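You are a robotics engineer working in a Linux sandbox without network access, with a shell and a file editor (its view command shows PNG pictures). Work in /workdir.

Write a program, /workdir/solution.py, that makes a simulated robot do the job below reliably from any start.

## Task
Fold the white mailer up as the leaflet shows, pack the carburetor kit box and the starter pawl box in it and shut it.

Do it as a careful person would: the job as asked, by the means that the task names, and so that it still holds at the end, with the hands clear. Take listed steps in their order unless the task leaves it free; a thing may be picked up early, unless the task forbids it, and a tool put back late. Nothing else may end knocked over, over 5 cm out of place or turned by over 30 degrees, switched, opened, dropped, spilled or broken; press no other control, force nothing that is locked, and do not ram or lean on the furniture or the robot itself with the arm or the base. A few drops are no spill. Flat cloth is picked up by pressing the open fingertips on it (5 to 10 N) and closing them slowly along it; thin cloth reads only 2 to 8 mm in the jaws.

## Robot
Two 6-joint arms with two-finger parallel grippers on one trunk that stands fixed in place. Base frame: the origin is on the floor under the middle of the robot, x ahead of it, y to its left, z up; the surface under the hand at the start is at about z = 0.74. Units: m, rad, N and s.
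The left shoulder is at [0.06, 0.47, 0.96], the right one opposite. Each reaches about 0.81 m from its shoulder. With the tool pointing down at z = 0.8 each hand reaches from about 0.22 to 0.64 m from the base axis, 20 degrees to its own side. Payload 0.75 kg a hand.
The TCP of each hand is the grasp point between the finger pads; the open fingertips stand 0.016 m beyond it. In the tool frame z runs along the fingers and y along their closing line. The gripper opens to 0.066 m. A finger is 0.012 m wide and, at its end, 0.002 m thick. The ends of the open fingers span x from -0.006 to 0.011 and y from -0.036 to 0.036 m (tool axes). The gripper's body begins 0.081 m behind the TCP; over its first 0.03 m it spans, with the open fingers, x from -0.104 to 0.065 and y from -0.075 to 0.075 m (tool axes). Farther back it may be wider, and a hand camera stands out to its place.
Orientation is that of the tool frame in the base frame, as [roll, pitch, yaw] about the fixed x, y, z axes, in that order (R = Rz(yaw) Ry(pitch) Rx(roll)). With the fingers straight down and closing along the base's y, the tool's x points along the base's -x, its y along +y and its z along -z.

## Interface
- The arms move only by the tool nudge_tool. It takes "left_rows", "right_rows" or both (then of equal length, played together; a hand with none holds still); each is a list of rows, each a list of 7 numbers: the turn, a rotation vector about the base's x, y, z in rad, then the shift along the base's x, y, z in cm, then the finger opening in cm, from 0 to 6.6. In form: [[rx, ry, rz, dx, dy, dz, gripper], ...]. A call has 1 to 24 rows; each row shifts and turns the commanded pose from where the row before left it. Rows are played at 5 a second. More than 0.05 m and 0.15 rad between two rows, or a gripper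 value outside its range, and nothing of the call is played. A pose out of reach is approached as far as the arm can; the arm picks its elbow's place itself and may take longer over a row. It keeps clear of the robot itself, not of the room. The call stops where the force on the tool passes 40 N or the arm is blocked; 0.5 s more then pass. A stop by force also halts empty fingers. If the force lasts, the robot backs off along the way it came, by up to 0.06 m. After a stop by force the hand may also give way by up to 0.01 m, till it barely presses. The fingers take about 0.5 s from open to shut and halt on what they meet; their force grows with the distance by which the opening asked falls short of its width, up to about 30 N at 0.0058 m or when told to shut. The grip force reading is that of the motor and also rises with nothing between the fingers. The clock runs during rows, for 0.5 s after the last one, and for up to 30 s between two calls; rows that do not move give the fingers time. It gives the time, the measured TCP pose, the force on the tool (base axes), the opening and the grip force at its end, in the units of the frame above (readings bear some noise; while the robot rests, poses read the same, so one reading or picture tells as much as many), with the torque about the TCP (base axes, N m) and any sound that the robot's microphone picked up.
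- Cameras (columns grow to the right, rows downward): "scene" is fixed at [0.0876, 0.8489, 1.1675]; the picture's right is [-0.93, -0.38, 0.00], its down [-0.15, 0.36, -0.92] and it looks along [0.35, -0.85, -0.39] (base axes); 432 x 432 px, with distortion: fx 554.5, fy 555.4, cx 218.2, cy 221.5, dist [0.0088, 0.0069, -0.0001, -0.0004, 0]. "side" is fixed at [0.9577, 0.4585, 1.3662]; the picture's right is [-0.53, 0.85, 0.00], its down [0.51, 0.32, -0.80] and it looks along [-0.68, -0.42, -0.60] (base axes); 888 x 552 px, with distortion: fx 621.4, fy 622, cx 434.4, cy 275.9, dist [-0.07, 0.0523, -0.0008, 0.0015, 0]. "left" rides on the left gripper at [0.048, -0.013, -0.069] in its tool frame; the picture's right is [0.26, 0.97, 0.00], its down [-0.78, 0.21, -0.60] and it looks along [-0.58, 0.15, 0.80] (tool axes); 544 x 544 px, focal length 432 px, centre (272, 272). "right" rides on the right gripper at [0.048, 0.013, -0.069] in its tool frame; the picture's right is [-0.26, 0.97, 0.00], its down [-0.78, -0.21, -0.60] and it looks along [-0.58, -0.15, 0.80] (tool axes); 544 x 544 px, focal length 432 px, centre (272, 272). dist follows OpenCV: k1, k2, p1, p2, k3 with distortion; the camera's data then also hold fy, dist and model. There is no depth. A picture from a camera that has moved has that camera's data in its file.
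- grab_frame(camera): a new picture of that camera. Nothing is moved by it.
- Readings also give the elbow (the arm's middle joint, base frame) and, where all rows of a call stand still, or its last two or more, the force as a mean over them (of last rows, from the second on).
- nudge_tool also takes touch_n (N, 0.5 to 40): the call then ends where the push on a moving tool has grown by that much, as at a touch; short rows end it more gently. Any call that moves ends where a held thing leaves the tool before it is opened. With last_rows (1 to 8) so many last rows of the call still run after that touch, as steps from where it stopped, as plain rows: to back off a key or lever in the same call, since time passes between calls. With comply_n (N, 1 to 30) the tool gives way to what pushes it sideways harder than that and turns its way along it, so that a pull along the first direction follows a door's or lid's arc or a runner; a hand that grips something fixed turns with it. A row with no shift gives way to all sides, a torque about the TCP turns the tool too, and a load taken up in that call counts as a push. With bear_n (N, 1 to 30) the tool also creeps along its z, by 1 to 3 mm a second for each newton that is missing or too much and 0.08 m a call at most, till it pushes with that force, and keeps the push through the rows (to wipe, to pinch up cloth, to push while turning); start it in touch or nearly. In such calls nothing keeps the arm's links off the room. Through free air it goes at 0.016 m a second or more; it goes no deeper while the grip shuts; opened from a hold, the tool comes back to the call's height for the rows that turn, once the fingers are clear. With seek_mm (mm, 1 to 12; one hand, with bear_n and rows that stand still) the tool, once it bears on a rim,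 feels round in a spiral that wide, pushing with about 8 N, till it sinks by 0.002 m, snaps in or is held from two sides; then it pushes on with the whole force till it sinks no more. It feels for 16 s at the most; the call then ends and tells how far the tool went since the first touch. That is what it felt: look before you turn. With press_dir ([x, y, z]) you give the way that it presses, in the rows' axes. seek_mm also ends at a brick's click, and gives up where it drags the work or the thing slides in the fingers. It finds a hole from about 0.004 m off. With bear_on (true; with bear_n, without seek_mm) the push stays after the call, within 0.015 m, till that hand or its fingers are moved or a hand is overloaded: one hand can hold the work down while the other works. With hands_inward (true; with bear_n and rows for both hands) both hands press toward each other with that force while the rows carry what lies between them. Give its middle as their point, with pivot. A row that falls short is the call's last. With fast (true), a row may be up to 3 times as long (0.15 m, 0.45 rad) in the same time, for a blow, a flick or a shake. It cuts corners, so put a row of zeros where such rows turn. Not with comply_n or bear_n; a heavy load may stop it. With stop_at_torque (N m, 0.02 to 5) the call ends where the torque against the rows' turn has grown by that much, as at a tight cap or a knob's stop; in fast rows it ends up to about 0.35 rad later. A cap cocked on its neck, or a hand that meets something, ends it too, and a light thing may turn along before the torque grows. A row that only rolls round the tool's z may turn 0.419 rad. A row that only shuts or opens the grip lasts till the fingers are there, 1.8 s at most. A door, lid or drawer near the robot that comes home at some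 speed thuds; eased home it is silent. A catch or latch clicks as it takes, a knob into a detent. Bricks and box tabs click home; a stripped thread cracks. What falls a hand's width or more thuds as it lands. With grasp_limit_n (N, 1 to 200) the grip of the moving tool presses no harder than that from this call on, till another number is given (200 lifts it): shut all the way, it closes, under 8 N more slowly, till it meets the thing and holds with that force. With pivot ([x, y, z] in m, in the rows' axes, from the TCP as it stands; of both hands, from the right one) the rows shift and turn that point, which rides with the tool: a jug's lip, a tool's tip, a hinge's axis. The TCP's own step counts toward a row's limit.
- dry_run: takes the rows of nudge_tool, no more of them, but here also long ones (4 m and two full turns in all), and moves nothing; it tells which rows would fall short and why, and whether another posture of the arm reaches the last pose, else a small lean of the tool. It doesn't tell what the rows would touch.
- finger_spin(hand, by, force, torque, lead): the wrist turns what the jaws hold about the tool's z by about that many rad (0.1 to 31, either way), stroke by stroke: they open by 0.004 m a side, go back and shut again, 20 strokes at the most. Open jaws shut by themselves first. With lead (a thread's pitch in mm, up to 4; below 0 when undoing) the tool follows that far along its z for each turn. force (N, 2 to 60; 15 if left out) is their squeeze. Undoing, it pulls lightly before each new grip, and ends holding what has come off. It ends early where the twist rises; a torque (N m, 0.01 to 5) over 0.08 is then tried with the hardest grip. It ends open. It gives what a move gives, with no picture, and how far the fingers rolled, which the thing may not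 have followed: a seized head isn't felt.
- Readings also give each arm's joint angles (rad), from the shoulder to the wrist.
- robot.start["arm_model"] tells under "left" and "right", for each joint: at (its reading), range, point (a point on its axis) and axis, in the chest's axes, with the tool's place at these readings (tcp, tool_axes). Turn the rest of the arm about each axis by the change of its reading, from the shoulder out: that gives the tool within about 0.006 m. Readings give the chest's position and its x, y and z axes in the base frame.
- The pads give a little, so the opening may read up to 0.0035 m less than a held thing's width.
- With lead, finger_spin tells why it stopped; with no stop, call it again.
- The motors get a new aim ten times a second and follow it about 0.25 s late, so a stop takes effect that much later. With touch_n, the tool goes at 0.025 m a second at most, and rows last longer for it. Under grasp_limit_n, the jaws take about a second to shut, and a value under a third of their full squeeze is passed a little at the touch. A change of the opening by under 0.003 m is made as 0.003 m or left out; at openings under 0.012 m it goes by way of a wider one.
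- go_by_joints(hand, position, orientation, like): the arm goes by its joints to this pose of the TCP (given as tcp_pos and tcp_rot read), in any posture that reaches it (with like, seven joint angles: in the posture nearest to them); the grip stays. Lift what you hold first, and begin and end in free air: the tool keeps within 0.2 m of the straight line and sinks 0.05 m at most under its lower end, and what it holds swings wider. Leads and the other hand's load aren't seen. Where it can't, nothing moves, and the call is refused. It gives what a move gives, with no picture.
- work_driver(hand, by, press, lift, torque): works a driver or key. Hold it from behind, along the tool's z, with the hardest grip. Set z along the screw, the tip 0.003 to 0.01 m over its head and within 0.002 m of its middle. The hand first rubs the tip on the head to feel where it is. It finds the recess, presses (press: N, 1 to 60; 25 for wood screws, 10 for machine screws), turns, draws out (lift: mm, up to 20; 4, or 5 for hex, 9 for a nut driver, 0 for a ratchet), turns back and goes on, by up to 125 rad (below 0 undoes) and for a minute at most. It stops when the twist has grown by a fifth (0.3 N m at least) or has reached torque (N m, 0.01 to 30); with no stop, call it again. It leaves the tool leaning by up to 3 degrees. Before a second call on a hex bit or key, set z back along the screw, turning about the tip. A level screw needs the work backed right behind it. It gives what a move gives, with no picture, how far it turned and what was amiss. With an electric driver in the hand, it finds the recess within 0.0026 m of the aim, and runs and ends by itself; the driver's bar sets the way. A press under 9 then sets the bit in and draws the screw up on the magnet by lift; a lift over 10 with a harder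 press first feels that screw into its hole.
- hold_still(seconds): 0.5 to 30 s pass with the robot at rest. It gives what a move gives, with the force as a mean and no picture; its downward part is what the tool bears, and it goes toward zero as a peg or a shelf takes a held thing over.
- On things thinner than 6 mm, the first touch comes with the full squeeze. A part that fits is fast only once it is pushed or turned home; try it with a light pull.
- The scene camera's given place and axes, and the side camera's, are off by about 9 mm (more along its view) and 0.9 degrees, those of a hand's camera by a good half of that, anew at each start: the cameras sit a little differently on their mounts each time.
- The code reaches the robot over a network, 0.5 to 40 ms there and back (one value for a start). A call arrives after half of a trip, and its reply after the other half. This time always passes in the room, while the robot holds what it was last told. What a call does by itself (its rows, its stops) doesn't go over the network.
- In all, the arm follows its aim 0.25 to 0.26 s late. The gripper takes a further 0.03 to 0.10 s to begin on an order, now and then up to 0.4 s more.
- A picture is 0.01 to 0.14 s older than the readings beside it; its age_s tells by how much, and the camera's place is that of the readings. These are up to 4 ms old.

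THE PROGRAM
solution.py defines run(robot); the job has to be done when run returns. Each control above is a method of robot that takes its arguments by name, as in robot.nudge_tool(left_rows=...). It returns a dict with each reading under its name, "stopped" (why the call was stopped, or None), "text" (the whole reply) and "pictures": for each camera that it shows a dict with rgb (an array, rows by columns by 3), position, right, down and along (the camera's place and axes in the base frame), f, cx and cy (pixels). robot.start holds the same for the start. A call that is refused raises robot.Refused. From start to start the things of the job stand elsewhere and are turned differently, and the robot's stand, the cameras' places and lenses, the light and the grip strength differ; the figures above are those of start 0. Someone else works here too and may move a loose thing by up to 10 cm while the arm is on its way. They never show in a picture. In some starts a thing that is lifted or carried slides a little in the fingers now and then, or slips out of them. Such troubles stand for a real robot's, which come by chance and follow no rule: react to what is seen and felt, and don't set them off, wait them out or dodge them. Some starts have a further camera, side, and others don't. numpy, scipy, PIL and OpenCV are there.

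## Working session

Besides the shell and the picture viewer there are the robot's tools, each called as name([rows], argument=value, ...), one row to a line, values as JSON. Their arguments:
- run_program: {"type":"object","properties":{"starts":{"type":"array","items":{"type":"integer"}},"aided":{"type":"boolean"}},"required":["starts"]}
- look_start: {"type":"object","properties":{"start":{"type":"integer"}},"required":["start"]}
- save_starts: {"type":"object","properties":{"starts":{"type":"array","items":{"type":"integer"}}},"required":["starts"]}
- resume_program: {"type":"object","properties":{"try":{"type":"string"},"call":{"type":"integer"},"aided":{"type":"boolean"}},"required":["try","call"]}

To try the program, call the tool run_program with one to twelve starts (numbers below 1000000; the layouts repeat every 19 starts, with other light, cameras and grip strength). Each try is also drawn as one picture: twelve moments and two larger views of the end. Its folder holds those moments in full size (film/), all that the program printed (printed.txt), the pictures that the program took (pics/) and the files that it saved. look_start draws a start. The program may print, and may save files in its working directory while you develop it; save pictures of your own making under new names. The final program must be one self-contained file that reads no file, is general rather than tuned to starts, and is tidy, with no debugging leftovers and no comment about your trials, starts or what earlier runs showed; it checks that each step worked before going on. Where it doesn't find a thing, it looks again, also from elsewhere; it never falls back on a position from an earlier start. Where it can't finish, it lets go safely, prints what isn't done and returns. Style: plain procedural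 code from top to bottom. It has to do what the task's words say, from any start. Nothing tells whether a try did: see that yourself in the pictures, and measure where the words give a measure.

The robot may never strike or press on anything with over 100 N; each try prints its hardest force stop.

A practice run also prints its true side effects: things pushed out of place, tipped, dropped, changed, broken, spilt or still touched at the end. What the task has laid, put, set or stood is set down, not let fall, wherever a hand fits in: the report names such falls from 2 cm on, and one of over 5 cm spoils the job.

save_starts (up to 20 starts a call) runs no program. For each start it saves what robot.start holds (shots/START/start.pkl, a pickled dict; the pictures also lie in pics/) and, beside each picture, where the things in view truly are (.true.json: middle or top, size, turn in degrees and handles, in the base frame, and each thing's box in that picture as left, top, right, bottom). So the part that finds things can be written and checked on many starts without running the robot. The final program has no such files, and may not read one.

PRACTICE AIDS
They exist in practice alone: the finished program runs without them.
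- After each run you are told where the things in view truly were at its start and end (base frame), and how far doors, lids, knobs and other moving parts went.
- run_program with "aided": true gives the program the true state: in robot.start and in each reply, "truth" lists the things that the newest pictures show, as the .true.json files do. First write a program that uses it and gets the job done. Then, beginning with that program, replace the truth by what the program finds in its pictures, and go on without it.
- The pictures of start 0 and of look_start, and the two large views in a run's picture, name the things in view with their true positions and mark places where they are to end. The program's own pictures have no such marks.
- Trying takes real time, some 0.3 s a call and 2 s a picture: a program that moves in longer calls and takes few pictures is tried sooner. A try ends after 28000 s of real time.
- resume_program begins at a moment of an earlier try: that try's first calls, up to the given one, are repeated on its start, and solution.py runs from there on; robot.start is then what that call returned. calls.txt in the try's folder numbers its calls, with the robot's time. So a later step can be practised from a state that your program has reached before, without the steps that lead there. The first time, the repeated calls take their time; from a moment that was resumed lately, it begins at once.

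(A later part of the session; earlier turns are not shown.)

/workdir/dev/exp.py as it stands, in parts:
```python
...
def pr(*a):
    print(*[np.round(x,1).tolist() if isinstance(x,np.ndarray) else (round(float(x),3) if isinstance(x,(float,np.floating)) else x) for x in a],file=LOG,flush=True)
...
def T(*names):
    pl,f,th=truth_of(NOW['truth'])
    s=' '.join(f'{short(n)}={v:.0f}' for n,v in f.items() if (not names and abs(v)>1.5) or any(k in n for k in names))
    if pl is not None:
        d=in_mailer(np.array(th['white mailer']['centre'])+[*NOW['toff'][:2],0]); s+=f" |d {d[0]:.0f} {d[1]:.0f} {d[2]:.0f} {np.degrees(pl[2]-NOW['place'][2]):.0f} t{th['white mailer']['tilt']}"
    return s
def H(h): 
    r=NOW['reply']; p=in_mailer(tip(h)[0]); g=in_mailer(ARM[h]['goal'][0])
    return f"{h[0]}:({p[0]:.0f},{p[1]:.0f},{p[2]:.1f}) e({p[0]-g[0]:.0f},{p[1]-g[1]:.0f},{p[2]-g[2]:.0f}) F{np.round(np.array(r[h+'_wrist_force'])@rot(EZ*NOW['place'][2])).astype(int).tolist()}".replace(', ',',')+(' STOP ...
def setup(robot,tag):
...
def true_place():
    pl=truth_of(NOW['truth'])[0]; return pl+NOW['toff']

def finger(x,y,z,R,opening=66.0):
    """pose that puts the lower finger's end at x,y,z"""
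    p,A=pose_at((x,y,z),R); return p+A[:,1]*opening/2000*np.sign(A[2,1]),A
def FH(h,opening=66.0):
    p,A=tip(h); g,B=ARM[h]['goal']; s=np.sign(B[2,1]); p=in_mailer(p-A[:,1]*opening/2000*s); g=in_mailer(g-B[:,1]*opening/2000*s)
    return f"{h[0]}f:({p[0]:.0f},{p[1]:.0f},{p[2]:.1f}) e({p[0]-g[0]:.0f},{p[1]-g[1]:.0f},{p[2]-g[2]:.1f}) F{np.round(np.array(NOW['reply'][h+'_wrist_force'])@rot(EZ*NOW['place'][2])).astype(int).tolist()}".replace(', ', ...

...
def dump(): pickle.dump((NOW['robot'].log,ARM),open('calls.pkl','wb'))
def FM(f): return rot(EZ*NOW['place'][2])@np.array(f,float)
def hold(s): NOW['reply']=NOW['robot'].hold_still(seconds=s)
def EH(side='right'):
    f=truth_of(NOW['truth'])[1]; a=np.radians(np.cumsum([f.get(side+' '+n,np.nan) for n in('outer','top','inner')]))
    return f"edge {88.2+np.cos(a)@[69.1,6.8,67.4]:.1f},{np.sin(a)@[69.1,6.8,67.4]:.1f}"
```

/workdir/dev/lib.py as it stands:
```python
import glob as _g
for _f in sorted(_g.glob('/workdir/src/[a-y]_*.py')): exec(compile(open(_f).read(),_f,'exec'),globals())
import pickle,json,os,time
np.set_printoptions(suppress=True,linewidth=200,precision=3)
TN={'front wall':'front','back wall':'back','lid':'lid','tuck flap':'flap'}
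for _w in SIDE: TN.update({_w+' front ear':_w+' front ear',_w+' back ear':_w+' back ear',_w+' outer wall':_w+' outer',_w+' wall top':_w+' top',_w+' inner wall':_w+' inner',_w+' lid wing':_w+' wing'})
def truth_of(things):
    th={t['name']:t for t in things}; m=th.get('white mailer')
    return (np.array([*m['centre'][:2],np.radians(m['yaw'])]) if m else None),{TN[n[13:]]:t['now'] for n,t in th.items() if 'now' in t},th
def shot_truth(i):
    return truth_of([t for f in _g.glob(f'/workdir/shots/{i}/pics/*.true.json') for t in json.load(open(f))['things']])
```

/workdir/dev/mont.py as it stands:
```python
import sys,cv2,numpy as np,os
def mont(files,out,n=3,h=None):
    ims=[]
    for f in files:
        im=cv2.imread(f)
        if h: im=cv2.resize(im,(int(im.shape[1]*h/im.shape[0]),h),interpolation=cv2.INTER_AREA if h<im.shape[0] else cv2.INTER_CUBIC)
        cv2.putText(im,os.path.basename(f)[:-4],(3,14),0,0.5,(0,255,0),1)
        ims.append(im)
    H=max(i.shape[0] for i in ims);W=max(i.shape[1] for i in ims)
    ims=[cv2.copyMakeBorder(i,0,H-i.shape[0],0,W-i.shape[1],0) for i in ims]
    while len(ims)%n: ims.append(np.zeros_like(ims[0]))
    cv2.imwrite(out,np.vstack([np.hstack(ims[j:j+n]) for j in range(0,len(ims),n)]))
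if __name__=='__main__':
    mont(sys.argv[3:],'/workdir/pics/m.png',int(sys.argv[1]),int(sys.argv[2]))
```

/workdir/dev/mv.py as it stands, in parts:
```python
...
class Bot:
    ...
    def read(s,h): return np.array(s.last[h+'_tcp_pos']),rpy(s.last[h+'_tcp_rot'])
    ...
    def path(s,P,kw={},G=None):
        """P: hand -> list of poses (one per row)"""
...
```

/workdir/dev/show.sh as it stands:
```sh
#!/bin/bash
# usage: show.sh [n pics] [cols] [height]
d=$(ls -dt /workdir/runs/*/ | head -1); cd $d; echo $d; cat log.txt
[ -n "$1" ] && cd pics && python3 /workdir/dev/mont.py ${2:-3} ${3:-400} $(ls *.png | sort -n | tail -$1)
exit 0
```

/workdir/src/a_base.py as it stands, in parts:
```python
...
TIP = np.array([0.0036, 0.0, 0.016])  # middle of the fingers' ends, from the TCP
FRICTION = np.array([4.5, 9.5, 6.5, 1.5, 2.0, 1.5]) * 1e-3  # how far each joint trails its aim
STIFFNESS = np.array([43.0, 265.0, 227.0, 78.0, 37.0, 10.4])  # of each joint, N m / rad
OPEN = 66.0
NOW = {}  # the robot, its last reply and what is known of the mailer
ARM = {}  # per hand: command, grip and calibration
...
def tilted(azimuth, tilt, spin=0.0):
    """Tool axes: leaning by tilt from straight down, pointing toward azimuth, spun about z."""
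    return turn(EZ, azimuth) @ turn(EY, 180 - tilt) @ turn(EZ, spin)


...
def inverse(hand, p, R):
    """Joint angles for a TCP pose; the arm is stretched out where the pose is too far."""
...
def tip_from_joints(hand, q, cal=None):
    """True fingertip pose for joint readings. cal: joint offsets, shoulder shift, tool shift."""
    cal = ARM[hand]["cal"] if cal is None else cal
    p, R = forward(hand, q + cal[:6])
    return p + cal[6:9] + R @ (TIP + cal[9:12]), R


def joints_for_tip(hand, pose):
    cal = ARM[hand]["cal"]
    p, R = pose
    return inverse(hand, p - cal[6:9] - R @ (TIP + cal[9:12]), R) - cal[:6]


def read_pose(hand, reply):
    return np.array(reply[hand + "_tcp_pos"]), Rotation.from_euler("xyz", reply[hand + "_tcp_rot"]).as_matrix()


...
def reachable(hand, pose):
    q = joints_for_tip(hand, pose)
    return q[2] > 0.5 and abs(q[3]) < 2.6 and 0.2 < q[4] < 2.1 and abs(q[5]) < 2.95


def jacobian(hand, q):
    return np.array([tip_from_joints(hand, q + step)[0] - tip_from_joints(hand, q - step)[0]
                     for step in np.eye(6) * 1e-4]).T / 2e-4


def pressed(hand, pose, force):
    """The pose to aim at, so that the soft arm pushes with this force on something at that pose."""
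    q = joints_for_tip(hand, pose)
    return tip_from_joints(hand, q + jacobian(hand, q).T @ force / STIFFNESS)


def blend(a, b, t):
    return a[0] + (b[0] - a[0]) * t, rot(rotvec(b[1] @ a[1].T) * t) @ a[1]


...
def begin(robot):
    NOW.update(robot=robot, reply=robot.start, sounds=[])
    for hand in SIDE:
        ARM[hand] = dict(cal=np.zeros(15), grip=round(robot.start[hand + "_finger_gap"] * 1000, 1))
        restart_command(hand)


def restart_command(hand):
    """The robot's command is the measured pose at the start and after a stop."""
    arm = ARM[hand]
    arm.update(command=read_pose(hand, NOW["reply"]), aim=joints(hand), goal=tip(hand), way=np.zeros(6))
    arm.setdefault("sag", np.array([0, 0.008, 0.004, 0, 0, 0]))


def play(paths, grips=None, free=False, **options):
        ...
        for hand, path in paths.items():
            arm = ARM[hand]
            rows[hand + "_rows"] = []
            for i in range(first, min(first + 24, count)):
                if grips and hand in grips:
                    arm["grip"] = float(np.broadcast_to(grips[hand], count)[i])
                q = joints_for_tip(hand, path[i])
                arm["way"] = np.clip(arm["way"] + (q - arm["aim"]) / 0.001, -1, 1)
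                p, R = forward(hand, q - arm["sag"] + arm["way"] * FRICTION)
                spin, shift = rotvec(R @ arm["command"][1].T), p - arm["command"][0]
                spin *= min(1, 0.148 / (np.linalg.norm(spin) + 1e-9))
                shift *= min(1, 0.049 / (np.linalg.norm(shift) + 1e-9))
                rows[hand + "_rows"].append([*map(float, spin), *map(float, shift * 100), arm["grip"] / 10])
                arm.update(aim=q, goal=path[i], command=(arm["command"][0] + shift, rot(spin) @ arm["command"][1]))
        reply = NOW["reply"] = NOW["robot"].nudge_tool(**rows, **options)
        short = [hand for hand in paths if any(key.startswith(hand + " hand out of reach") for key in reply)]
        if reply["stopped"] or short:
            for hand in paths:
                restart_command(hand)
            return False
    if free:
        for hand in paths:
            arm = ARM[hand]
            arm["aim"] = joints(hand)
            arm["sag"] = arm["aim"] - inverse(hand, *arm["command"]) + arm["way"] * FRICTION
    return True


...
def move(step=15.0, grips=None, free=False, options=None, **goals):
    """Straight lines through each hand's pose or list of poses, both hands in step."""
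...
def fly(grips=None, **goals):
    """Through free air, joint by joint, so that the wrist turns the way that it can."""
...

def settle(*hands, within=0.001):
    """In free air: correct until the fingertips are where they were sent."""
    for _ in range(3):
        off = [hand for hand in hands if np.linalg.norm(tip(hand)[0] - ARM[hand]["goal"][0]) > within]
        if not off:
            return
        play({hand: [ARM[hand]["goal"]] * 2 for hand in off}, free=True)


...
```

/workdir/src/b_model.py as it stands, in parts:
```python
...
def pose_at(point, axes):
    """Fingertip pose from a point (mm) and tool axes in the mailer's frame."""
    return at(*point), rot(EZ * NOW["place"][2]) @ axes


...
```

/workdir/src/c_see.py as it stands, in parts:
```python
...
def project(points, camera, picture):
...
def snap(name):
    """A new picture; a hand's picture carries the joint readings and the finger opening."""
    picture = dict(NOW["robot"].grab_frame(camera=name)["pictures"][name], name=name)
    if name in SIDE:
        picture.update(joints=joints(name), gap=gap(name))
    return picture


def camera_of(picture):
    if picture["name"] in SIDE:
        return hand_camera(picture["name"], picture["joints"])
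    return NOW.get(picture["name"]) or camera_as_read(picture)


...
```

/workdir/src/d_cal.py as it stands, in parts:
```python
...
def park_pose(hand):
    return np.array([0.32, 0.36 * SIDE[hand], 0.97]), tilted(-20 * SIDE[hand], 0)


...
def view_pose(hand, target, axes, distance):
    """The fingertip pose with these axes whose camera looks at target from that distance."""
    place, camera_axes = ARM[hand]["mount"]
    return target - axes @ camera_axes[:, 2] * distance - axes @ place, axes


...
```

run_program(starts=[15,3], aided=true)

```text
start 15: the program ran to its end; ended at 273 s after 109 calls; force stops 0; side effects: none; picture: runs/013_start15/film.png
truly, at the start (base frame, m): white mailer middle [0.347, -0.027, 0.741], turned -86.0 degrees; carburetor kit box middle [0.329, 0.338, 0.749], turned 42.0 degrees; white mailer inside top [0.351, -0.026, 0.743], turned -86.0 degrees; starter pawl box middle [0.292, -0.367, 0.75], turned -39.0 degrees; white mailer right wall top middle [0.358, -0.187, 0.741], turned to -0.0 degrees (shut 90.0, open 0.0); white mailer right outer wall middle [0.356, -0.149, 0.741], turned to -0.0 degrees (shut 90.0, open 0.0); white mailer right inner wall middle [0.361, -0.224, 0.741], turned to -0.0 degrees (shut 90.0, open 0.0); white mailer right back ear middle [0.439, -0.128, 0.741], turned to 0.0 degrees (shut 90.0, open 0.0); white mailer right front ear middle [0.27, -0.14, 0.741], turned to -0.0 degrees (shut 90.0, open 0.0); white mailer right lid wing middle [0.523, -0.117, 0.741], turned to 0.0 degrees (shut 90.0, open 0.0); white mailer left wall top middle [0.335, 0.134, 0.741], turned to -0.0 degrees (shut 90.0, open 0.0); white mailer left inner wall middle [0.333, 0.171, 0.741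], turned to -0.0 degrees (shut 90.0, open 0.0); white mailer left outer wall middle [0.338, 0.096, 0.741], turned to -0.0 degrees (shut 90.0, open 0.0); white mailer back wall middle [0.433, -0.02, 0.741], turned to -0.0 degrees (shut 90.0, open 0.0); white mailer left front ear middle [0.255, 0.075, 0.741], turned to -0.0 degrees (shut 90.0, open 0.0); white mailer front wall middle [0.261, -0.033, 0.741], turned to 0.0 degrees (shut 90.0, open 0.0)
truly, at the end (base frame, m): white mailer middle [0.347, -0.027, 0.741], turned -86.0 degrees; carburetor kit box middle [0.329, 0.338, 0.749], turned 42.0 degrees; white mailer inside top [0.351, -0.026, 0.743], turned -86.0 degrees; starter pawl box middle [0.292, -0.367, 0.75], turned -39.0 degrees; white mailer right inner wall middle [0.361, -0.224, 0.741], turned to -0.0 degrees (shut 90.0, open 0.0); white mailer right wall top middle [0.358, -0.187, 0.741], turned to -0.0 degrees (shut 90.0, open 0.0); white mailer right outer wall middle [0.356, -0.149, 0.741], turned to -0.0 degrees (shut 90.0, open 0.0); white mailer right back ear middle [0.439, -0.128, 0.741], turned to 0.0 degrees (shut 90.0, open 0.0); white mailer left inner wall middle [0.333, 0.171, 0.741], turned to -0.0 degrees (shut 90.0, open 0.0); white mailer right lid wing middle [0.523, -0.117, 0.741], turned to 0.0 degrees (shut 90.0, open 0.0); white mailer right front ear middle [0.27, -0.14, 0.741], turned to -0.0 degrees (shut 90.0, open 0.0); white mailer left wall top middle [0.335, 0.134, 0.741], turned to -0.0 degrees (shut 90.0, open 0.0); white mailer left back ear middle [0.424, 0.087, 0.741], turned to 0.0 degrees (shut 90.0, open 0.0); white mailer left outer wall middle [0.338, 0.096, 0.741], turned to -0.0 degrees (shut 90.0,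 open 0.0); white mailer left lid wing middle [0.509, 0.088, 0.741], turned to 0.0 degrees (shut 90.0, open 0.0); white mailer back wall middle [0.433, -0.02, 0.741], turned to -0.0 degrees (shut 90.0, open 0.0)
truly, parts that move: white mailer right wall top turns from 90 (shut) to 0 (open) degrees: -0 at the start, -0 to -0 on the way, -0 at the end; white mailer right outer wall turns from 90 (shut) to 0 (open) degrees: -0 at the start, -0 to -0 on the way, -0 at the end; white mailer right inner wall turns from 90 (shut) to 0 (open) degrees: -0 at the start, -0 to -0 on the way, -0 at the end; white mailer right back ear turns from 90 (shut) to 0 (open) degrees: 0 at the start, 0 to 0 on the way, 0 at the end; white mailer right front ear turns from 90 (shut) to 0 (open) degrees: -0 at the start, -0 to -0 on the way, -0 at the end; white mailer right lid wing turns from 90 (shut) to 0 (open) degrees: 0 at the start, 0 to 0 on the way, 0 at the end; white mailer left wall top turns from 90 (shut) to 0 (open) degrees: -0 at the start, -0 to -0 on the way, -0 at the end; white mailer left inner wall turns from 90 (shut) to 0 (open) degrees: -0 at the start, -0 to -0 on the way, -0 at the end

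start 3: the program ran to its end; ended at 272 s after 109 calls; force stops 0; side effects: none; picture: runs/013_start3/film.png
truly, at the start (base frame, m): white mailer middle [0.332, 0.044, 0.741], turned -57.0 degrees; carburetor kit box middle [0.3, 0.362, 0.749], turned -120.0 degrees; white mailer inside top [0.335, 0.046, 0.743], turned -57.0 degrees; starter pawl box middle [0.444, -0.213, 0.75], turned -9.0 degrees; white mailer left lid wing middle [0.418, 0.222, 0.741], turned to 0.0 degrees (shut 90.0, open 0.0); white mailer left back ear middle [0.344, 0.18, 0.741], turned to 0.0 degrees (shut 90.0, open 0.0); white mailer left wall top middle [0.244, 0.178, 0.741], turned to -0.0 degrees (shut 90.0, open 0.0); white mailer left inner wall middle [0.224, 0.209, 0.741], turned to -0.0 degrees (shut 90.0, open 0.0); white mailer left outer wall middle [0.265, 0.146, 0.741], turned to -0.0 degrees (shut 90.0, open 0.0); white mailer right front ear middle [0.32, -0.093, 0.741], turned to -0.0 degrees (shut 90.0, open 0.0); white mailer lid middle [0.475, 0.137, 0.741], turned to -0.0 degrees (shut 90.0, open 0.0); white mailer front wall middle [0.26, -0.003, 0.741], turned to 0.0 degrees (shut 90.0, open 0.0); white mailer back wall middle [0.404, 0.091, 0.741], turned to -0.0 degrees (shut 90.0, open 0.0); white mailer tuck flap middle [0.542, 0.181, 0.741], turned to -0.0 degrees (shut 90.0, open 0.0); white mailer right outer wall middle [0.399, -0.059, 0.741], turned to -0.0 degrees (shut 90.0, open 0.0); white mailer right wall top middle [0.42, -0.091, 0.741], turned to -0.0 degrees (shut 90.0, open 0.0)
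truly, at the end (base frame, m): white mailer middle [0.332, 0.044, 0.741], turned -57.0 degrees; carburetor kit box middle [0.3, 0.362, 0.749], turned -120.0 degrees; white mailer inside top [0.335, 0.046, 0.743], turned -57.0 degrees; starter pawl box middle [0.444, -0.213, 0.75], turned -9.0 degrees; white mailer left lid wing middle [0.418, 0.222, 0.741], turned to 0.0 degrees (shut 90.0, open 0.0); white mailer right inner wall middle [0.44, -0.122, 0.741], turned to -0.0 degrees (shut 90.0, open 0.0); white mailer left back ear middle [0.344, 0.18, 0.741], turned to 0.0 degrees (shut 90.0, open 0.0); white mailer tuck flap middle [0.542, 0.181, 0.741], turned to -0.0 degrees (shut 90.0, open 0.0); white mailer right wall top middle [0.42, -0.091, 0.741], turned to -0.0 degrees (shut 90.0, open 0.0); white mailer lid middle [0.475, 0.137, 0.741], turned to -0.0 degrees (shut 90.0, open 0.0); white mailer right front ear middle [0.32, -0.093, 0.741], turned to -0.0 degrees (shut 90.0, open 0.0); white mailer right outer wall middle [0.399, -0.059, 0.741], turned to -0.0 degrees (shut 90.0, open 0.0); white mailer left inner wall middle [0.224, 0.209, 0.741], turned to -0.0 degrees (shut 90.0, open 0.0); white mailer left wall top middle [0.244, 0.178, 0.741], turned to -0.0 degrees (shut 90.0, open 0.0); white mailer back wall middle [0.404, 0.091, 0.741], turned to -0.0 degrees (shut 90.0, open 0.0); white mailer left outer wall middle [0.265, 0.146, 0.741], turned to -0.0 degrees (shut 90.0, open 0.0)
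truly, parts that move: white mailer left lid wing turns from 90 (shut) to 0 (open) degrees: 0 at the start, 0 to 0 on the way, 0 at the end; white mailer left back ear turns from 90 (shut) to 0 (open) degrees: 0 at the start, 0 to 0 on the way, 0 at the end; white mailer left wall top turns from 90 (shut) to 0 (open) degrees: -0 at the start, -0 to -0 on the way, -0 at the end; white mailer left inner wall turns from 90 (shut) to 0 (open) degrees: -0 at the start, -0 to -0 on the way, -0 at the end; white mailer left outer wall turns from 90 (shut) to 0 (open) degrees: -0 at the start, -0 to -0 on the way, -0 at the end; white mailer right front ear turns from 90 (shut) to 0 (open) degrees: -0 at the start, -0 to -0 on the way, -0 at the end; white mailer lid turns from 90 (shut) to 0 (open) degrees: -0 at the start, -0 to -0 on the way, -0 at the end; white mailer front wall turns from 90 (shut) to 0 (open) degrees: 0 at the start, 0 to 0 on the way, 0 at the end
```

```bash
cd /workdir; cat runs/013*/log.txt; cat > dev/sag.py <<'E'
from lib import *
import sys
def grav(h,q):
    s=-SIDE[h]; R=rot(EZ*s*q[0]); axes=[];org=[]
    p=np.zeros(3); axes.append(EZ*s); org.append(p); axes.append(R[:,1]); org.append(p)
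    R=R@rot(EY*q[1]); e=R@[0.06,0,0.3]; axes.append(R[:,1]); org.append(e)
    R=R@rot(EY*q[2]); axes.append(R[:,2]*s); org.append(e); R=R@rot(EZ*s*q[3]); w=e+R[:,2]*.3
    axes.append(R[:,1]); org.append(w); R=R@rot(EY*q[4]); axes.append(R[:,2]*s); org.append(w); t=w+R[:,2]*.1
    return np.array([[np.cross(pt-o,-EZ)@a*(i<=lim) for pt,lim in((e,1),(w,2),(t,5))] for i,(a,o) in enumerate(zip(axes,org))])
for d in sys.argv[1:]:
  log,arm=pickle.load(open(d+'/calls.pkl','rb')); ways=pickle.load(open(d+'/ways.pkl','rb'))
  for h in SIDE:
    D=[];G=[];W=[];E=[]
    for k,w,g in ways:
        cmd,r=log[k]; q=inverse(h,*read_pose(h,r)); D.append(q-inverse(h,*cmd[h])); G.append(grav(h,q)); W.append(w[h]); E.append(tip_from_joints(h,q,np.zeros(15))[0]-g[h][0])
    D,G,W,E=map(np.array,(D,G,W,E)); print(d,h,'err fly',E[::3].std(0)*1000,'small',E[1::3].std(0)*1000,E[2::3].std(0)*1000)
    for i in range(6):
        A=np.c_[G[:,i],W[:,i],np.ones(len(D))]; x=np.linalg.lstsq(A,D[:,i],rcond=None)[0]; print('  ',i,(x*1000).round(1),'res',(np.std(A@x-D[:,i])*1000).round(1),'raw',(D[:,i].std()*1000).round(1))
E
cd dev; python3 sag.py ../runs/013*
```

```text
left [0.3252, 0.1388, 1.0479] [3.126, -0.012, 3.136]
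1.7 t: 1.7 | left_tcp_pos: [0.3189, 0.3591, 0.9645] | left_tcp_rot: [3.138, -0.025, 2.796] | left_wrist_force: [5.6, -3.8, 0.4] | left_torque: [0.02, 0.05, 0.05] | left_finger_gap: 0.0659 | left_grip_force: 0.0 | left_joint angles: [0.405, -0.182, 0.0, 2.098, -0.002, 1.251, 0.059] | left_elbow: [0.0642, 0.4681, 1.266] | 
left [-5.9, -20.6, 1.0, 2.2, -5.6, -10.1]
right [0.3786, -0.1746, 1.0002] [-3.128, -0.016, -3.136]
3.2 t: 3.2 | left_tcp_pos: [0.3186, 0.3592, 0.9643] | left_tcp_rot: [3.14, -0.025, 2.796] | left_wrist_force: [4.5, -2.6, 0.4] | left_torque: [0.01, 0.01, 0.1] | left_finger_gap: 0.0659 | left_grip_force: 0.0 | left_joint angles: [0.403, -0.183, 0.0, 2.1, -0.002, 1.25, 0.058] | left_elbow: [0.0642, 0.4681, 1.266] | right
right [-0.1, -21.2, 1.4, -2.1, -4.0, -7.9]
left [0.364, 0.2809, 1.0032] [3.131, -0.015, 3.14]
1.2 t: 1.2 | left_tcp_pos: [0.3195, 0.3586, 0.9647] | left_tcp_rot: [3.14, -0.026, 2.791] | left_wrist_force: [4.4, -3.6, 0.4] | left_torque: [0.1, 0.04, 0.04] | left_finger_gap: 0.0659 | left_grip_force: 0.1 | left_joint angles: [0.407, -0.178, 0.0, 2.094, 0.0, 1.253, 0.054] | left_elbow: [0.0651, 0.468, 1.2658] | right
left [-5.4, -23.4, 4.6, 0.2, -7.2, -3.9]
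right [0.2814, -0.0652, 1.0554] [-3.122, -0.011, -3.136]
3.1 t: 3.1 | left_tcp_pos: [0.319, 0.3592, 0.9647] | left_tcp_rot: [3.14, -0.025, 2.791] | left_wrist_force: [4.8, -1.7, 1.3] | left_torque: [0.09, 0.06, 0.08] | left_finger_gap: 0.0659 | left_grip_force: 0.1 | left_joint angles: [0.405, -0.182, 0.0, 2.098, 0.0, 1.251, 0.052] | left_elbow: [0.064, 0.468, 1.266] | right_t
right [-6.4, -18.9, 0.5, 0.4, -2.6, -8.0]
../runs/013_start15 left err fly [1.641 1.261 2.488] small [1.179 0.828 1.334] [1.079 0.788 1.324]
   0 [ 0.  -0.   0.  -4.8 -1.9] res 2.4 raw 5.3
   1 [ 81.1 -25.5  11.7 -10.2   8.8] res 3.6 raw 10.4
   2 [  0.  -16.6  74.5  -7.   -6.2] res 3.6 raw 8.3
   3 [  0.   -0.  114.6  -2.1   0.8] res 5.4 raw 6.1
   4 [ 0.   0.  31.  -1.1  1.8] res 4.2 raw 4.3
   5 [ 0.   0.   0.  -6.6 -1.2] res 7.1 raw 9.5
../runs/013_start15 right err fly [2.008 1.421 2.963] small [1.175 1.097 1.364] [1.037 0.986 1.349]
   0 [ 0.   0.  -0.  -5.1 -2.4] res 3.4 raw 6.1
   1 [ 30.   -9.   49.6 -11.1  -6.7] res 4.2 raw 11.9
   2 [ 0.  39.7 -3.8 -7.6  0. ] res 3.6 raw 8.7
   3 [  0.   -0.  290.2  -1.    1.2] res 5.9 raw 7.3
   4 [ 0.   0.  77.3 -3.1  3.3] res 4.7 raw 6.0
   5 [ 0.   0.   0.  -5.2 -0.7] res 7.4 raw 9.0
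../runs/013_start3 left err fly [1.417 1.409 2.201] small [1.132 0.894 1.002] [1.149 0.888 1.029]
   0 [ 0.  -0.   0.  -6.2  1. ] res 2.4 raw 6.5
   1 [ 19.3 -13.8  47.7 -10.5   2. ] res 3.1 raw 10.4
   2 [ 0.  -0.3  2.7 -7.6  5.1] res 3.6 raw 8.4
   3 [ 0.  -0.  47.6 -2.  -1.7] res 4.9 raw 5.4
   4 [ 0.  -0.  59.  -1.6  0.2] res 3.6 raw 4.0
   5 [ 0.  -0.   0.  -6.2  2.4] res 6.1 raw 8.5
../runs/013_start3 right err fly [1.875 1.467 3.028] small [1.304 1.169 1.308] [1.24  1.451 1.412]
   0 [ 0.   0.  -0.  -6.7 -3.3] res 2.5 raw 7.1
   1 [27.8  3.6 35.9 -9.8 -3.3] res 3.1 raw 10.4
   2 [ 0.  23.2 13.7 -8.3 -4.3] res 3.7 raw 9.2
   3 [  0.   -0.  347.1  -1.    2.3] res 5.6 raw 7.6
   4 [ 0.   0.  77.9 -2.1  4.7] res 4.5 raw 5.4
   5 [ 0.   0.  -0.  -5.  -1.7] res 8.0 raw 9.5
```

```bash
cd /workdir/dev; cat > sag2.py <<'E'
import sys; a=sys.argv[1:]; sys.argv=sys.argv[:1]
from sag import *
S=[]
for d in a:
  log,arm=pickle.load(open(d+'/calls.pkl','rb')); ways=pickle.load(open(d+'/ways.pkl','rb'))
  for h in SIDE:
    Q=np.array([inverse(h,*read_pose(h,log[k][1])) for k,w,g in ways]); C=np.array([inverse(h,*log[k][0][h]) for k,w,g in ways])
    S.append((h,Q,Q-C,np.array([grav(h,q) for q in Q]),np.array([w[h] for k,w,g in ways])))
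X=[]
for i in range(6):
    A=np.vstack([np.c_[G[:,i,[0,2]],W[:,i],np.tile(np.eye(4)[j],(len(D),1))] for j,(h,Q,D,G,W) in enumerate(S)]); b=np.concatenate([s[2][:,i] for s in S])
    x=np.linalg.lstsq(A,b,rcond=None)[0]; print(i,(x*1000).round(1),(np.std(A@x-b)*1000).round(1)); X.append(x[:3])
X=np.array(X)
for gain in (1,.7,.5,.3):
  E=[]
  for h,Q,D,G,W in S:
    ARM[h]=dict(cal=np.zeros(15))
    res=D-(G[:,:,[0,2]]*X[:,:2]).sum(2)-W*X[:,2]; off=np.zeros(6); e=[]
    for q,r in zip(Q,res): e.append(jacobian(h,q)@(r-off)); off+=gain*(r-off)
    E.append(e)
  E=np.array(E)*1000; print(gain,E[:,3::3].std((0,1)),E[:,1::3].std((0,1)),E[:,2::3].std((0,1)))
E
python3 sag2.py ../runs/013*
```

```text
0 [ 0.   0.  -5.7 -1.8 -2.4  1.  -3.3] 2.8
1 [ 36.8  26.2 -10.5  -0.9  -1.9   3.2   0.5] 3.6
2 [ 0.  30.  -7.7  1.6  0.5 -2.3 -3.1] 3.7
3 [  0.  199.5  -1.5   2.3   0.1   1.1   0.5] 5.7
4 [ 0.  68.8 -2.   1.5  3.3  0.1  4.8] 4.3
5 [ 0.  -0.  -5.7 -1.4 -0.7  2.3 -1.7] 7.2
1 [1.193 1.319 1.61 ] [0.964 0.944 1.244] [0.941 0.87  1.26 ]
0.7 [1.114 1.229 1.424] [0.844 0.835 1.129] [0.853 0.754 1.189]
0.5 [1.078 1.146 1.29 ] [0.811 0.834 1.106] [0.819 0.699 1.179]
0.3 [1.032 1.029 1.147] [0.803 0.851 1.091] [0.801 0.683 1.206]
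```

```bash
cd /workdir; python3 - <<'E'
s=open('src/a_base.py').read()
s=s.replace("[4.5, 9.5, 6.5, 1.5, 2.0, 1.5]","[5.5, 10.3, 7.5, 1.5, 2.0, 5.0]").replace("[43.0, 265.0, 227.0, 78.0, 37.0, 10.4]","[70.0, 265.0, 227.0, 78.0, 75.0, 30.0]")
s=s.replace('''def blend(a, b, t):''','''def droop(q):
    """How far each joint gives under the arm's own weight."""
    s, c = np.sin(q[1] + q[2]), np.cos(q[1] + q[2])
    elbow = 0.06 * np.cos(q[1]) + 0.3 * np.sin(q[1])
    hand = 0.3 * s + 0.1 * (np.cos(q[4]) * s + np.sin(q[4]) * np.cos(q[3]) * c)
    return np.array([0, 0.063 * elbow + 0.026 * hand, 0.03 * hand, -0.02 * np.sin(q[4]) * np.sin(q[3]) * s,
                     0.007 * (np.sin(q[4]) * c + np.cos(q[4]) * np.cos(q[3]) * s), 0])


def blend(a, b, t):''')
s=s.replace('''    arm.setdefault("sag", np.array([0, 0.008, 0.004, 0, 0, 0]))
''','')
s=s.replace('''dict(cal=np.zeros(15), grip''','''dict(cal=np.zeros(15), sag=np.zeros(6), grip''')
s=s.replace('''        restart_command(hand)


def restart_command''','''        position, axes = park_pose(hand)
        NOW["reply"] = robot.go_by_joints(hand=hand, position=position.tolist(),
                                          orientation=Rotation.from_matrix(axes).as_euler("xyz").tolist())
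        restart_command(hand)
        ARM[hand]["command"] = (position, axes)


def restart_command''')
s=s.replace('''q - arm["sag"] + arm''','''q - droop(q) - arm["sag"] + arm''')
s=s.replace('''            arm["sag"] = arm["aim"] - inverse(hand, *arm["command"]) + arm["way"] * FRICTION
''','''            arm["sag"] += 0.5 * (arm["aim"] - inverse(hand, *arm["command"]) - droop(arm["aim"])
                                 + arm["way"] * FRICTION - arm["sag"])
''')
s=s.replace("def settle(*hands, within=0.001)","def settle(*hands, within=0.0015)")
open('src/a_base.py','w').write(s)
E
cat > solution.py <<'E'
import sys
sys.path.insert(0,'/workdir/dev')
from exp import *
def run(robot):
    setup(robot,'15')
    L=tilted(10,20,0)
    R=tilted(180,30,90)
    Y=25
    fly(grips={'left':0},left=pose_at((-40,0,40),L),right=finger(245,Y,15,R))
    settle('left','right')
    snap('side')
    move(step=5,free=True,left=pose_at((-40,0,10),L),right=finger(245,Y,7,R)); pr(H('left'),FH('right'))
    move(step=3,left=pose_at((-40,0,4.5),L)); pr(H('left'),T())
    move(step=3,left=pressed('left',pose_at((-40,0,4.5),L),FM([0,0,-14]))); pr(H('left'),T())
    move(right=finger(245,Y,15,R))
    for tilt,over in ((5,6),(5,12),(15,6),(30,6),(45,6),(45,12),(55,6)):
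        R=tilted(180,tilt,90); c=2.3*np.sin(np.radians(tilt))
        NOW['place']=true_place()
        pr('tilt',tilt,over)
        def go(x,z,step=4,free=False): move(step=step,free=free,right=finger(x,Y,z,R)); pr(' ',x,z,FH('right'),EH())
        move(free=True,right=[finger(240,Y,20,R),finger(236,Y,12,R)])
        move(free=True,step=3,right=finger(234,Y,7,R))
        go(234,c-1)
        go(231.5-max(over,9),c-0.7)
        hold(2); pr('  held',FH('right'),EH())
        move(step=5,right=[finger(231.5-over,Y,c+3,R),finger(229-over,Y,22,R)]); pr('  up',FH('right'),EH())
        hold(2); pr('  held',FH('right'),EH(),T())
        move(right=finger(245,Y,22,R))
    dump()
E
```

```text
(no output)
```

run_program(starts=[15], aided=true)

```text
start 15: the program ran to its end; ended at 99 s after 67 calls; force stops 0; side effects: parts mailer is still touched; picture: runs/014_start15/film.png
truly, at the start (base frame, m): white mailer middle [0.347, -0.027, 0.741], turned -86.0 degrees; carburetor kit box middle [0.329, 0.338, 0.749], turned 42.0 degrees; white mailer inside top [0.351, -0.026, 0.743], turned -86.0 degrees; starter pawl box middle [0.292, -0.367, 0.75], turned -39.0 degrees; white mailer right wall top middle [0.358, -0.187, 0.741], turned to -0.0 degrees (shut 90.0, open 0.0); white mailer right outer wall middle [0.356, -0.149, 0.741], turned to -0.0 degrees (shut 90.0, open 0.0); white mailer right inner wall middle [0.361, -0.224, 0.741], turned to -0.0 degrees (shut 90.0, open 0.0); white mailer right back ear middle [0.439, -0.128, 0.741], turned to 0.0 degrees (shut 90.0, open 0.0); white mailer right front ear middle [0.27, -0.14, 0.741], turned to -0.0 degrees (shut 90.0, open 0.0); white mailer right lid wing middle [0.523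, -0.117, 0.741], turned to 0.0 degrees (shut 90.0, open 0.0); white mailer left wall top middle [0.335, 0.134, 0.741], turned to -0.0 degrees (shut 90.0, open 0.0); white mailer left inner wall middle [0.333, 0.171, 0.741], turned to -0.0 degrees (shut 90.0, open 0.0); white mailer left outer wall middle [0.338, 0.096, 0.741], turned to -0.0 degrees (shut 90.0, open 0.0); white mailer back wall middle [0.433, -0.02, 0.741], turned to -0.0 degrees (shut 90.0, open 0.0); white mailer left front ear middle [0.255, 0.075, 0.741], turned to -0.0 degrees (shut 90.0, open 0.0); white mailer front wall middle [0.261, -0.033, 0.741], turned to 0.0 degrees (shut 90.0, open 0.0)
truly, at the end (base frame, m): white mailer middle [0.346, -0.023, 0.741], turned -85.0 degrees; carburetor kit box middle [0.329, 0.338, 0.749], turned 42.0 degrees; white mailer inside top [0.35, -0.022, 0.743], turned -85.0 degrees; starter pawl box middle [0.292, -0.367, 0.75], turned -39.0 degrees; white mailer right inner wall middle [0.363, -0.22, 0.742], turned to 0.5 degrees (shut 90.0, open 0.0); white mailer left outer wall middle [0.335, 0.1, 0.742], turned to 0.0 degrees (shut 90.0, open 0.0); white mailer front wall middle [0.26, -0.03, 0.742], turned to 0.0 degrees (shut 90.0, open 0.0); white mailer back wall middle [0.432, -0.015, 0.741], turned to 0.0 degrees (shut 90.0, open 0.0); white mailer right wall top middle [0.359, -0.183, 0.742], turned to 0.4 degrees (shut 90.0, open 0.0); white mailer left front ear middle [0.252, 0.077, 0.742], turned to 0.0 degrees (shut 90.0, open 0.0); white mailer left back ear middle [0.421, 0.092, 0.742], turned to 0.0 degrees (shut 90.0, open 0.0); white mailer left wall top middle [0.332, 0.138, 0.742], turned to -0.0 degrees (shut 90.0, open 0.0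); white mailer right outer wall middle [0.356, -0.145, 0.741], turned to -0.0 degrees (shut 90.0, open 0.0); white mailer right back ear middle [0.439, -0.123, 0.742], turned to 0.0 degrees (shut 90.0, open 0.0); white mailer left inner wall middle [0.329, 0.174, 0.742], turned to -0.0 degrees (shut 90.0, open 0.0); white mailer right front ear middle [0.271, -0.137, 0.742], turned to 0.0 degrees (shut 90.0, open 0.0)
truly, parts that move: white mailer right wall top turns from 90 (shut) to 0 (open) degrees: -0 at the start, -0 to 6.3 on the way, 0.4 at the end; white mailer right outer wall turns from 90 (shut) to 0 (open) degrees: -0 at the start, -0 to 8.6 on the way, -0 at the end; white mailer right inner wall turns from 90 (shut) to 0 (open) degrees: -0 at the start, -0 to 6 on the way, 0.5 at the end; white mailer right back ear turns from 90 (shut) to 0 (open) degrees: 0 at the start, 0 to 0 on the way, 0 at the end; white mailer right front ear turns from 90 (shut) to 0 (open) degrees: -0 at the start, -0 to -0 on the way, 0 at the end; white mailer right lid wing turns from 90 (shut) to 0 (open) degrees: 0 at the start, 0 to 0 on the way, 0 at the end; white mailer left wall top turns from 90 (shut) to 0 (open) degrees: -0 at the start, -0 to -0 on the way, -0 at the end; white mailer left inner wall turns from 90 (shut) to 0 (open) degrees: -0 at the start, -0 to -0 on the way, -0 at the end
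```

```bash
cd /workdir; dev/show.sh
```

```text
/workdir/runs/014_start15/
l:(-41,-1,11.5) e(-1,-1,1) F[-3,-1,2] rf:(244,25,6.7) e(-1,-0,-0.3) F[1,-5,4]
l:(-39,-1,5.0) e(1,-1,0) F[-5,-4,3]  |d 0 0 1 0 t0
l:(-39,-1,4.3) e(15,8,20) F[8,5,12]  |d -1 -1 1 0 t0
tilt 5 6
  234 -0.8 rf:(235,25,0.2) e(1,-0,1.0) F[1,1,7] edge 231.5,0.0
  222.5 -0.5 rf:(231,26,0.0) e(9,1,0.5) F[8,-5,4] edge 231.5,0.0
  held rf:(231,27,0.0) e(8,2,0.5) F[8,-6,5] edge 231.5,0.0
  up rf:(229,26,20.0) e(6,1,-2.0) F[2,1,-5] edge 229.9,19.8
  held rf:(229,26,21.4) e(6,1,-0.6) F[2,2,-4] edge 229.7,21.1 RI=3 RT=4 RO=5 |d -1 0 1 0 t0
tilt 5 12
  234 -0.8 rf:(235,26,0.5) e(1,1,1.3) F[2,-4,3] edge 231.5,1.6
  219.5 -0.5 rf:(231,27,0.2) e(12,2,0.7) F[11,-7,6] edge 231.5,1.6
  held rf:(231,28,0.1) e(11,3,0.6) F[10,-7,7] edge 231.5,1.6
  up rf:(228,28,21.2) e(11,3,-0.8) F[5,0,-4] edge 229.0,22.3
  held rf:(228,28,21.6) e(11,3,-0.4) F[6,0,-4] edge 228.8,23.0 RI=6 RT=6 RO=3 |d -1 0 1 0 t0
tilt 15 6
  234 -0.405 rf:(234,25,0.5) e(0,0,0.9) F[0,1,5] edge 231.5,1.0
  222.5 -0.105 rf:(231,26,0.5) e(9,1,0.6) F[7,-5,4] edge 231.5,0.7
  held rf:(231,26,0.5) e(8,1,0.6) F[8,-6,4] edge 231.5,0.7
  up rf:(229,26,20.9) e(6,1,-1.1) F[4,0,-5] edge 229.6,21.2
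  held rf:(229,26,21.6) e(6,1,-0.4) F[4,-1,-4] edge 229.5,21.6 RI=4 RT=4 RO=5 |d -1 0 1 1 t0
tilt 30 6
  234 0.15 rf:(233,26,1.3) e(-1,1,1.1) F[1,-3,4] edge 231.5,1.2
  222.5 0.45 rf:(229,29,1.1) e(7,4,0.6) F[6,-4,5] edge 231.3,6.5
  held rf:(228,29,1.0) e(5,4,0.6) F[6,-4,4] edge 231.2,8.5
  up rf:(224,25,22.2) e(1,-0,0.2) F[2,2,-4] edge 227.8,30.3
  held rf:(222,25,23.1) e(-1,0,1.1) F[0,1,-4] edge 227.3,32.4 RI=4 RT=5 RO=9 |d 0 0 1 0 t0
tilt 45 6
  234 0.626 rf:(234,26,1.8) e(-0,1,1.2) F[0,-3,3] edge 231.5,1.5
  222.5 0.926 rf:(232,28,1.5) e(9,3,0.6) F[9,-5,9] edge 231.5,1.4
  held rf:(231,28,1.5) e(9,3,0.6) F[9,-6,8] edge 231.5,1.4
  up rf:(222,23,21.9) e(-1,-2,-0.1) F[0,5,-5] edge 231.5,2.0
  held rf:(222,22,22.1) e(-1,-3,0.1) F[-1,4,-5] edge 231.5,2.0  |d 0 0 1 0 t0
tilt 45 12
  234 0.626 rf:(233,25,1.6) e(-1,-0,1.0) F[1,-3,4] edge 231.5,2.0
  219.5 0.926 rf:(226,28,1.5) e(6,3,0.5) F[5,-3,3] edge 231.3,7.7
  held rf:(221,27,1.5) e(2,2,0.6) F[4,-3,6] edge 231.1,10.2
  up rf:(217,23,20.1) e(0,-2,-1.9) F[-1,6,-5] edge 228.0,30.3
  held rf:(217,23,20.3) e(0,-2,-1.7) F[0,4,-5] edge 227.9,30.5 RI=4 RT=4 RO=8 |d 0 0 1 0 t0
tilt 55 6
  234 0.884 rf:(233,25,1.5) e(-1,-0,0.6) F[2,-5,7] edge 231.5,1.6
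  222.5 1.184 rf:(231,29,1.9) e(9,4,0.7) F[7,-5,5] edge 231.5,1.4
  held rf:(231,30,1.9) e(8,5,0.7) F[7,-4,6] edge 231.5,1.4
  up rf:(223,24,22.8) e(0,-1,0.8) F[0,4,-5] edge 231.5,1.1
  held rf:(223,23,23.0) e(-0,-2,1.0) F[0,4,-5] edge 231.5,1.1  |d 0 0 1 0 t0
```

```bash
cd /workdir; cat > solution.py <<'E'
import sys
sys.path.insert(0,'/workdir/dev')
from exp import *
def run(robot):
    setup(robot,'15')
    out=[]
    # right camera looks level at the left hand
    c=np.array([0.36,0.17,0.98])
    for spin in (0,90,180-15,-90):
        L=(np.array([0.36,0.17,0.90]),tilted(0,0,spin))
        Rr=view_pose('right',c,tilted(90,54,180-0) if False else tilted(90,90+0,90)@np.eye(3),0.33)
        cam=ARM['right']['mount'][1]
        want=np.c_[[1,0,0],[0,0,-1],[0,1,0]].astype(float)
        Rr=view_pose('right',c,want@cam.T,0.33)
        if not reachable('right',Rr):
            want=np.c_[[0,0,-1],[-1,0,0],[0,1,0]].astype(float); Rr=view_pose('right',c,want@cam.T,0.33)
        pr(reachable('right',Rr),reachable('left',L),joints_for_tip('right',Rr))
        fly(left=L,right=Rr); p=snap('right'); out.append((p,camera_of(p),tip('left')))
    fly(left=park_pose('left'),right=park_pose('right'))
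    pickle.dump(out,open('hand.pkl','wb'))
    # platform by dry runs
    for x in (0.25,0.2,0.17,0.14,0.1):
        P=(np.array([x,-0.1,0.97]),tilted(0,0,0))
        fly(right=P)
        r=robot.dry_run(right_rows=[[0,0,0,0,0,-1,6.6]]*22)
        pr(x,r['text'][:260].replace('\n',' | '))
E
```

```text
(no output)
```

run_program(starts=[15], aided=true)

```text
start 15: the program ran to its end; ended at 41 s after 25 calls; force stops 0; side effects: none; picture: runs/015_start15/film.png
truly, at the start (base frame, m): white mailer middle [0.347, -0.027, 0.741], turned -86.0 degrees; carburetor kit box middle [0.329, 0.338, 0.749], turned 42.0 degrees; white mailer inside top [0.351, -0.026, 0.743], turned -86.0 degrees; starter pawl box middle [0.292, -0.367, 0.75], turned -39.0 degrees; white mailer right wall top middle [0.358, -0.187, 0.741], turned to -0.0 degrees (shut 90.0, open 0.0); white mailer right outer wall middle [0.356, -0.149, 0.741], turned to -0.0 degrees (shut 90.0, open 0.0); white mailer right inner wall middle [0.361, -0.224, 0.741], turned to -0.0 degrees (shut 90.0, open 0.0); white mailer right back ear middle [0.439, -0.128, 0.741], turned to 0.0 degrees (shut 90.0, open 0.0); white mailer right front ear middle [0.27, -0.14, 0.741], turned to -0.0 degrees (shut 90.0, open 0.0); white mailer right lid wing middle [0.523, -0.117, 0.741], turned to 0.0 degrees (shut 90.0, open 0.0); white mailer left wall top middle [0.335, 0.134, 0.741], turned to -0.0 degrees (shut 90.0, open 0.0); white mailer left inner wall middle [0.333, 0.171, 0.741], turned to -0.0 degrees (shut 90.0, open 0.0); white mailer left outer wall middle [0.338, 0.096, 0.741], turned to -0.0 degrees (shut 90.0, open 0.0); white mailer back wall middle [0.433, -0.02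, 0.741], turned to -0.0 degrees (shut 90.0, open 0.0); white mailer left front ear middle [0.255, 0.075, 0.741], turned to -0.0 degrees (shut 90.0, open 0.0); white mailer front wall middle [0.261, -0.033, 0.741], turned to 0.0 degrees (shut 90.0, open 0.0)
truly, at the end (base frame, m): white mailer middle [0.347, -0.027, 0.741], turned -86.0 degrees; carburetor kit box middle [0.329, 0.338, 0.749], turned 42.0 degrees; white mailer inside top [0.351, -0.026, 0.743], turned -86.0 degrees; starter pawl box middle [0.292, -0.367, 0.75], turned -39.0 degrees; white mailer right front ear middle [0.27, -0.14, 0.741], turned to -0.0 degrees (shut 90.0, open 0.0); white mailer front wall middle [0.261, -0.033, 0.741], turned to 0.0 degrees (shut 90.0, open 0.0); white mailer left inner wall middle [0.333, 0.171, 0.741], turned to -0.0 degrees (shut 90.0, open 0.0); white mailer left wall top middle [0.335, 0.134, 0.741], turned to -0.0 degrees (shut 90.0, open 0.0); white mailer left front ear middle [0.255, 0.075, 0.741], turned to -0.0 degrees (shut 90.0, open 0.0); white mailer right outer wall middle [0.356, -0.149, 0.741], turned to -0.0 degrees (shut 90.0, open 0.0); white mailer left outer wall middle [0.338, 0.096, 0.741], turned to -0.0 degrees (shut 90.0, open 0.0); white mailer right wall top middle [0.358, -0.187, 0.741], turned to -0.0 degrees (shut 90.0, open 0.0); white mailer right inner wall middle [0.361, -0.224, 0.741], turned to -0.0 degrees (shut 90.0, open 0.0); white mailer left back ear middle [0.424, 0.087, 0.741], turned to 0.0 degrees (shut 90.0, open 0.0); white mailer left lid wing middle [0.509, 0.088, 0.741], turned to 0.0 degrees (shut 90.0, open 0.0); white mailer right back ear middle [0.439, -0.128, 0.741], turned to 0.0 degrees (shut 90.0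, open 0.0)
truly, parts that move: white mailer right wall top turns from 90 (shut) to 0 (open) degrees: -0 at the start, -0 to -0 on the way, -0 at the end; white mailer right outer wall turns from 90 (shut) to 0 (open) degrees: -0 at the start, -0 to -0 on the way, -0 at the end; white mailer right inner wall turns from 90 (shut) to 0 (open) degrees: -0 at the start, -0 to -0 on the way, -0 at the end; white mailer right back ear turns from 90 (shut) to 0 (open) degrees: 0 at the start, 0 to 0 on the way, 0 at the end; white mailer right front ear turns from 90 (shut) to 0 (open) degrees: -0 at the start, -0 to -0 on the way, -0 at the end; white mailer right lid wing turns from 90 (shut) to 0 (open) degrees: 0 at the start, 0 to 0 on the way, 0 at the end; white mailer left wall top turns from 90 (shut) to 0 (open) degrees: -0 at the start, -0 to -0 on the way, -0 at the end; white mailer left inner wall turns from 90 (shut) to 0 (open) degrees: -0 at the start, -0 to -0 on the way, -0 at the end
```

```bash
cd /workdir; dev/show.sh; cd dev; cat > handview.py <<'E'
from lib import *
import glob
out=pickle.load(open(sorted(glob.glob('../runs/*/hand.pkl'))[-1],'rb'))
ims=[]
for k,(p,cam,(t,R)) in enumerate(out[:2]):
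    d=R.T@(cam[0]-t); ax=0 if abs(d[1])>abs(d[0]) else 1
    u=np.arange(-130,130,.4); z=np.arange(-230,15,.4); U,Z=np.meshgrid(u,z); P=np.zeros(U.shape+(3,)); P[...,ax]=U; P[...,2]=Z
    uv=project(t+P/1000@R.T,cam,p).astype(np.float32); im=cv2.remap(p['rgb'],uv[...,0],uv[...,1],cv2.INTER_LINEAR)
    im=(255*(im/255.)**0.55).astype(np.uint8)
    for v in range(-120,121,20): cv2.line(im,(int((v+130)/.4),0),(int((v+130)/.4),700),(0,255,0) if v else (255,0,0),1); cv2.putText(im,str(v),(int((v+130)/.4)+2,12),0,.4,(255,255,0))
    for v in range(-220,1,20): cv2.line(im,(0,int((v+230)/.4)),(700,int((v+230)/.4)),(0,255,0),1); cv2.putText(im,str(v),(2,int((v+230)/.4)-2),0,.4,(255,255,0))
    print('axis','xy'[ax],d); ims.append(im)
cv2.imwrite('../pics/m.png',np.hstack(ims)[...,::-1])
E
python3 handview.py
```

```text
/workdir/runs/015_start15/
True True [0.7, 0.8, 1.9, 2.4, 1.9, 0.1]
True True [0.7, 0.8, 1.9, 2.4, 1.9, 0.1]
True True [0.7, 0.8, 1.9, 2.4, 1.9, 0.1]
True True [0.7, 0.8, 1.9, 2.4, 1.9, 0.1]
0.25 every row is in reach
0.2 right hand would fall short: row 21, 22 (row 21: the arm would meet the robot's body; short by 0.009 m and 0.0 rad; no clear posture reaches the last pose from here; it does with the tool turned by [-0.175, 0.192, 0.017] rad about the base axes)
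0.17 right hand would fall short: row 15, 16, 17, 18, 19, 20, 21, 22 (row 15: the arm would meet the robot's body; short by 0.008 m and 0.0 rad; no clear posture reaches the last pose from here)
0.14 right hand would fall short: row 15, 16, 17, 18, 19, 20, 21, 22 (row 15: the arm would meet the robot's body; short by 0.009 m and 0.0 rad; no clear posture reaches the last pose from here)
0.1 right hand would fall short: row 15, 16, 17, 18, 19, 20, 21, 22 (row 15: the arm would meet the robot's body; short by 0.008 m and 0.0 rad; no clear posture reaches the last pose from here)
axis x [-0.001 -0.331 -0.087]
axis y [-0.331  0.002 -0.076]
```

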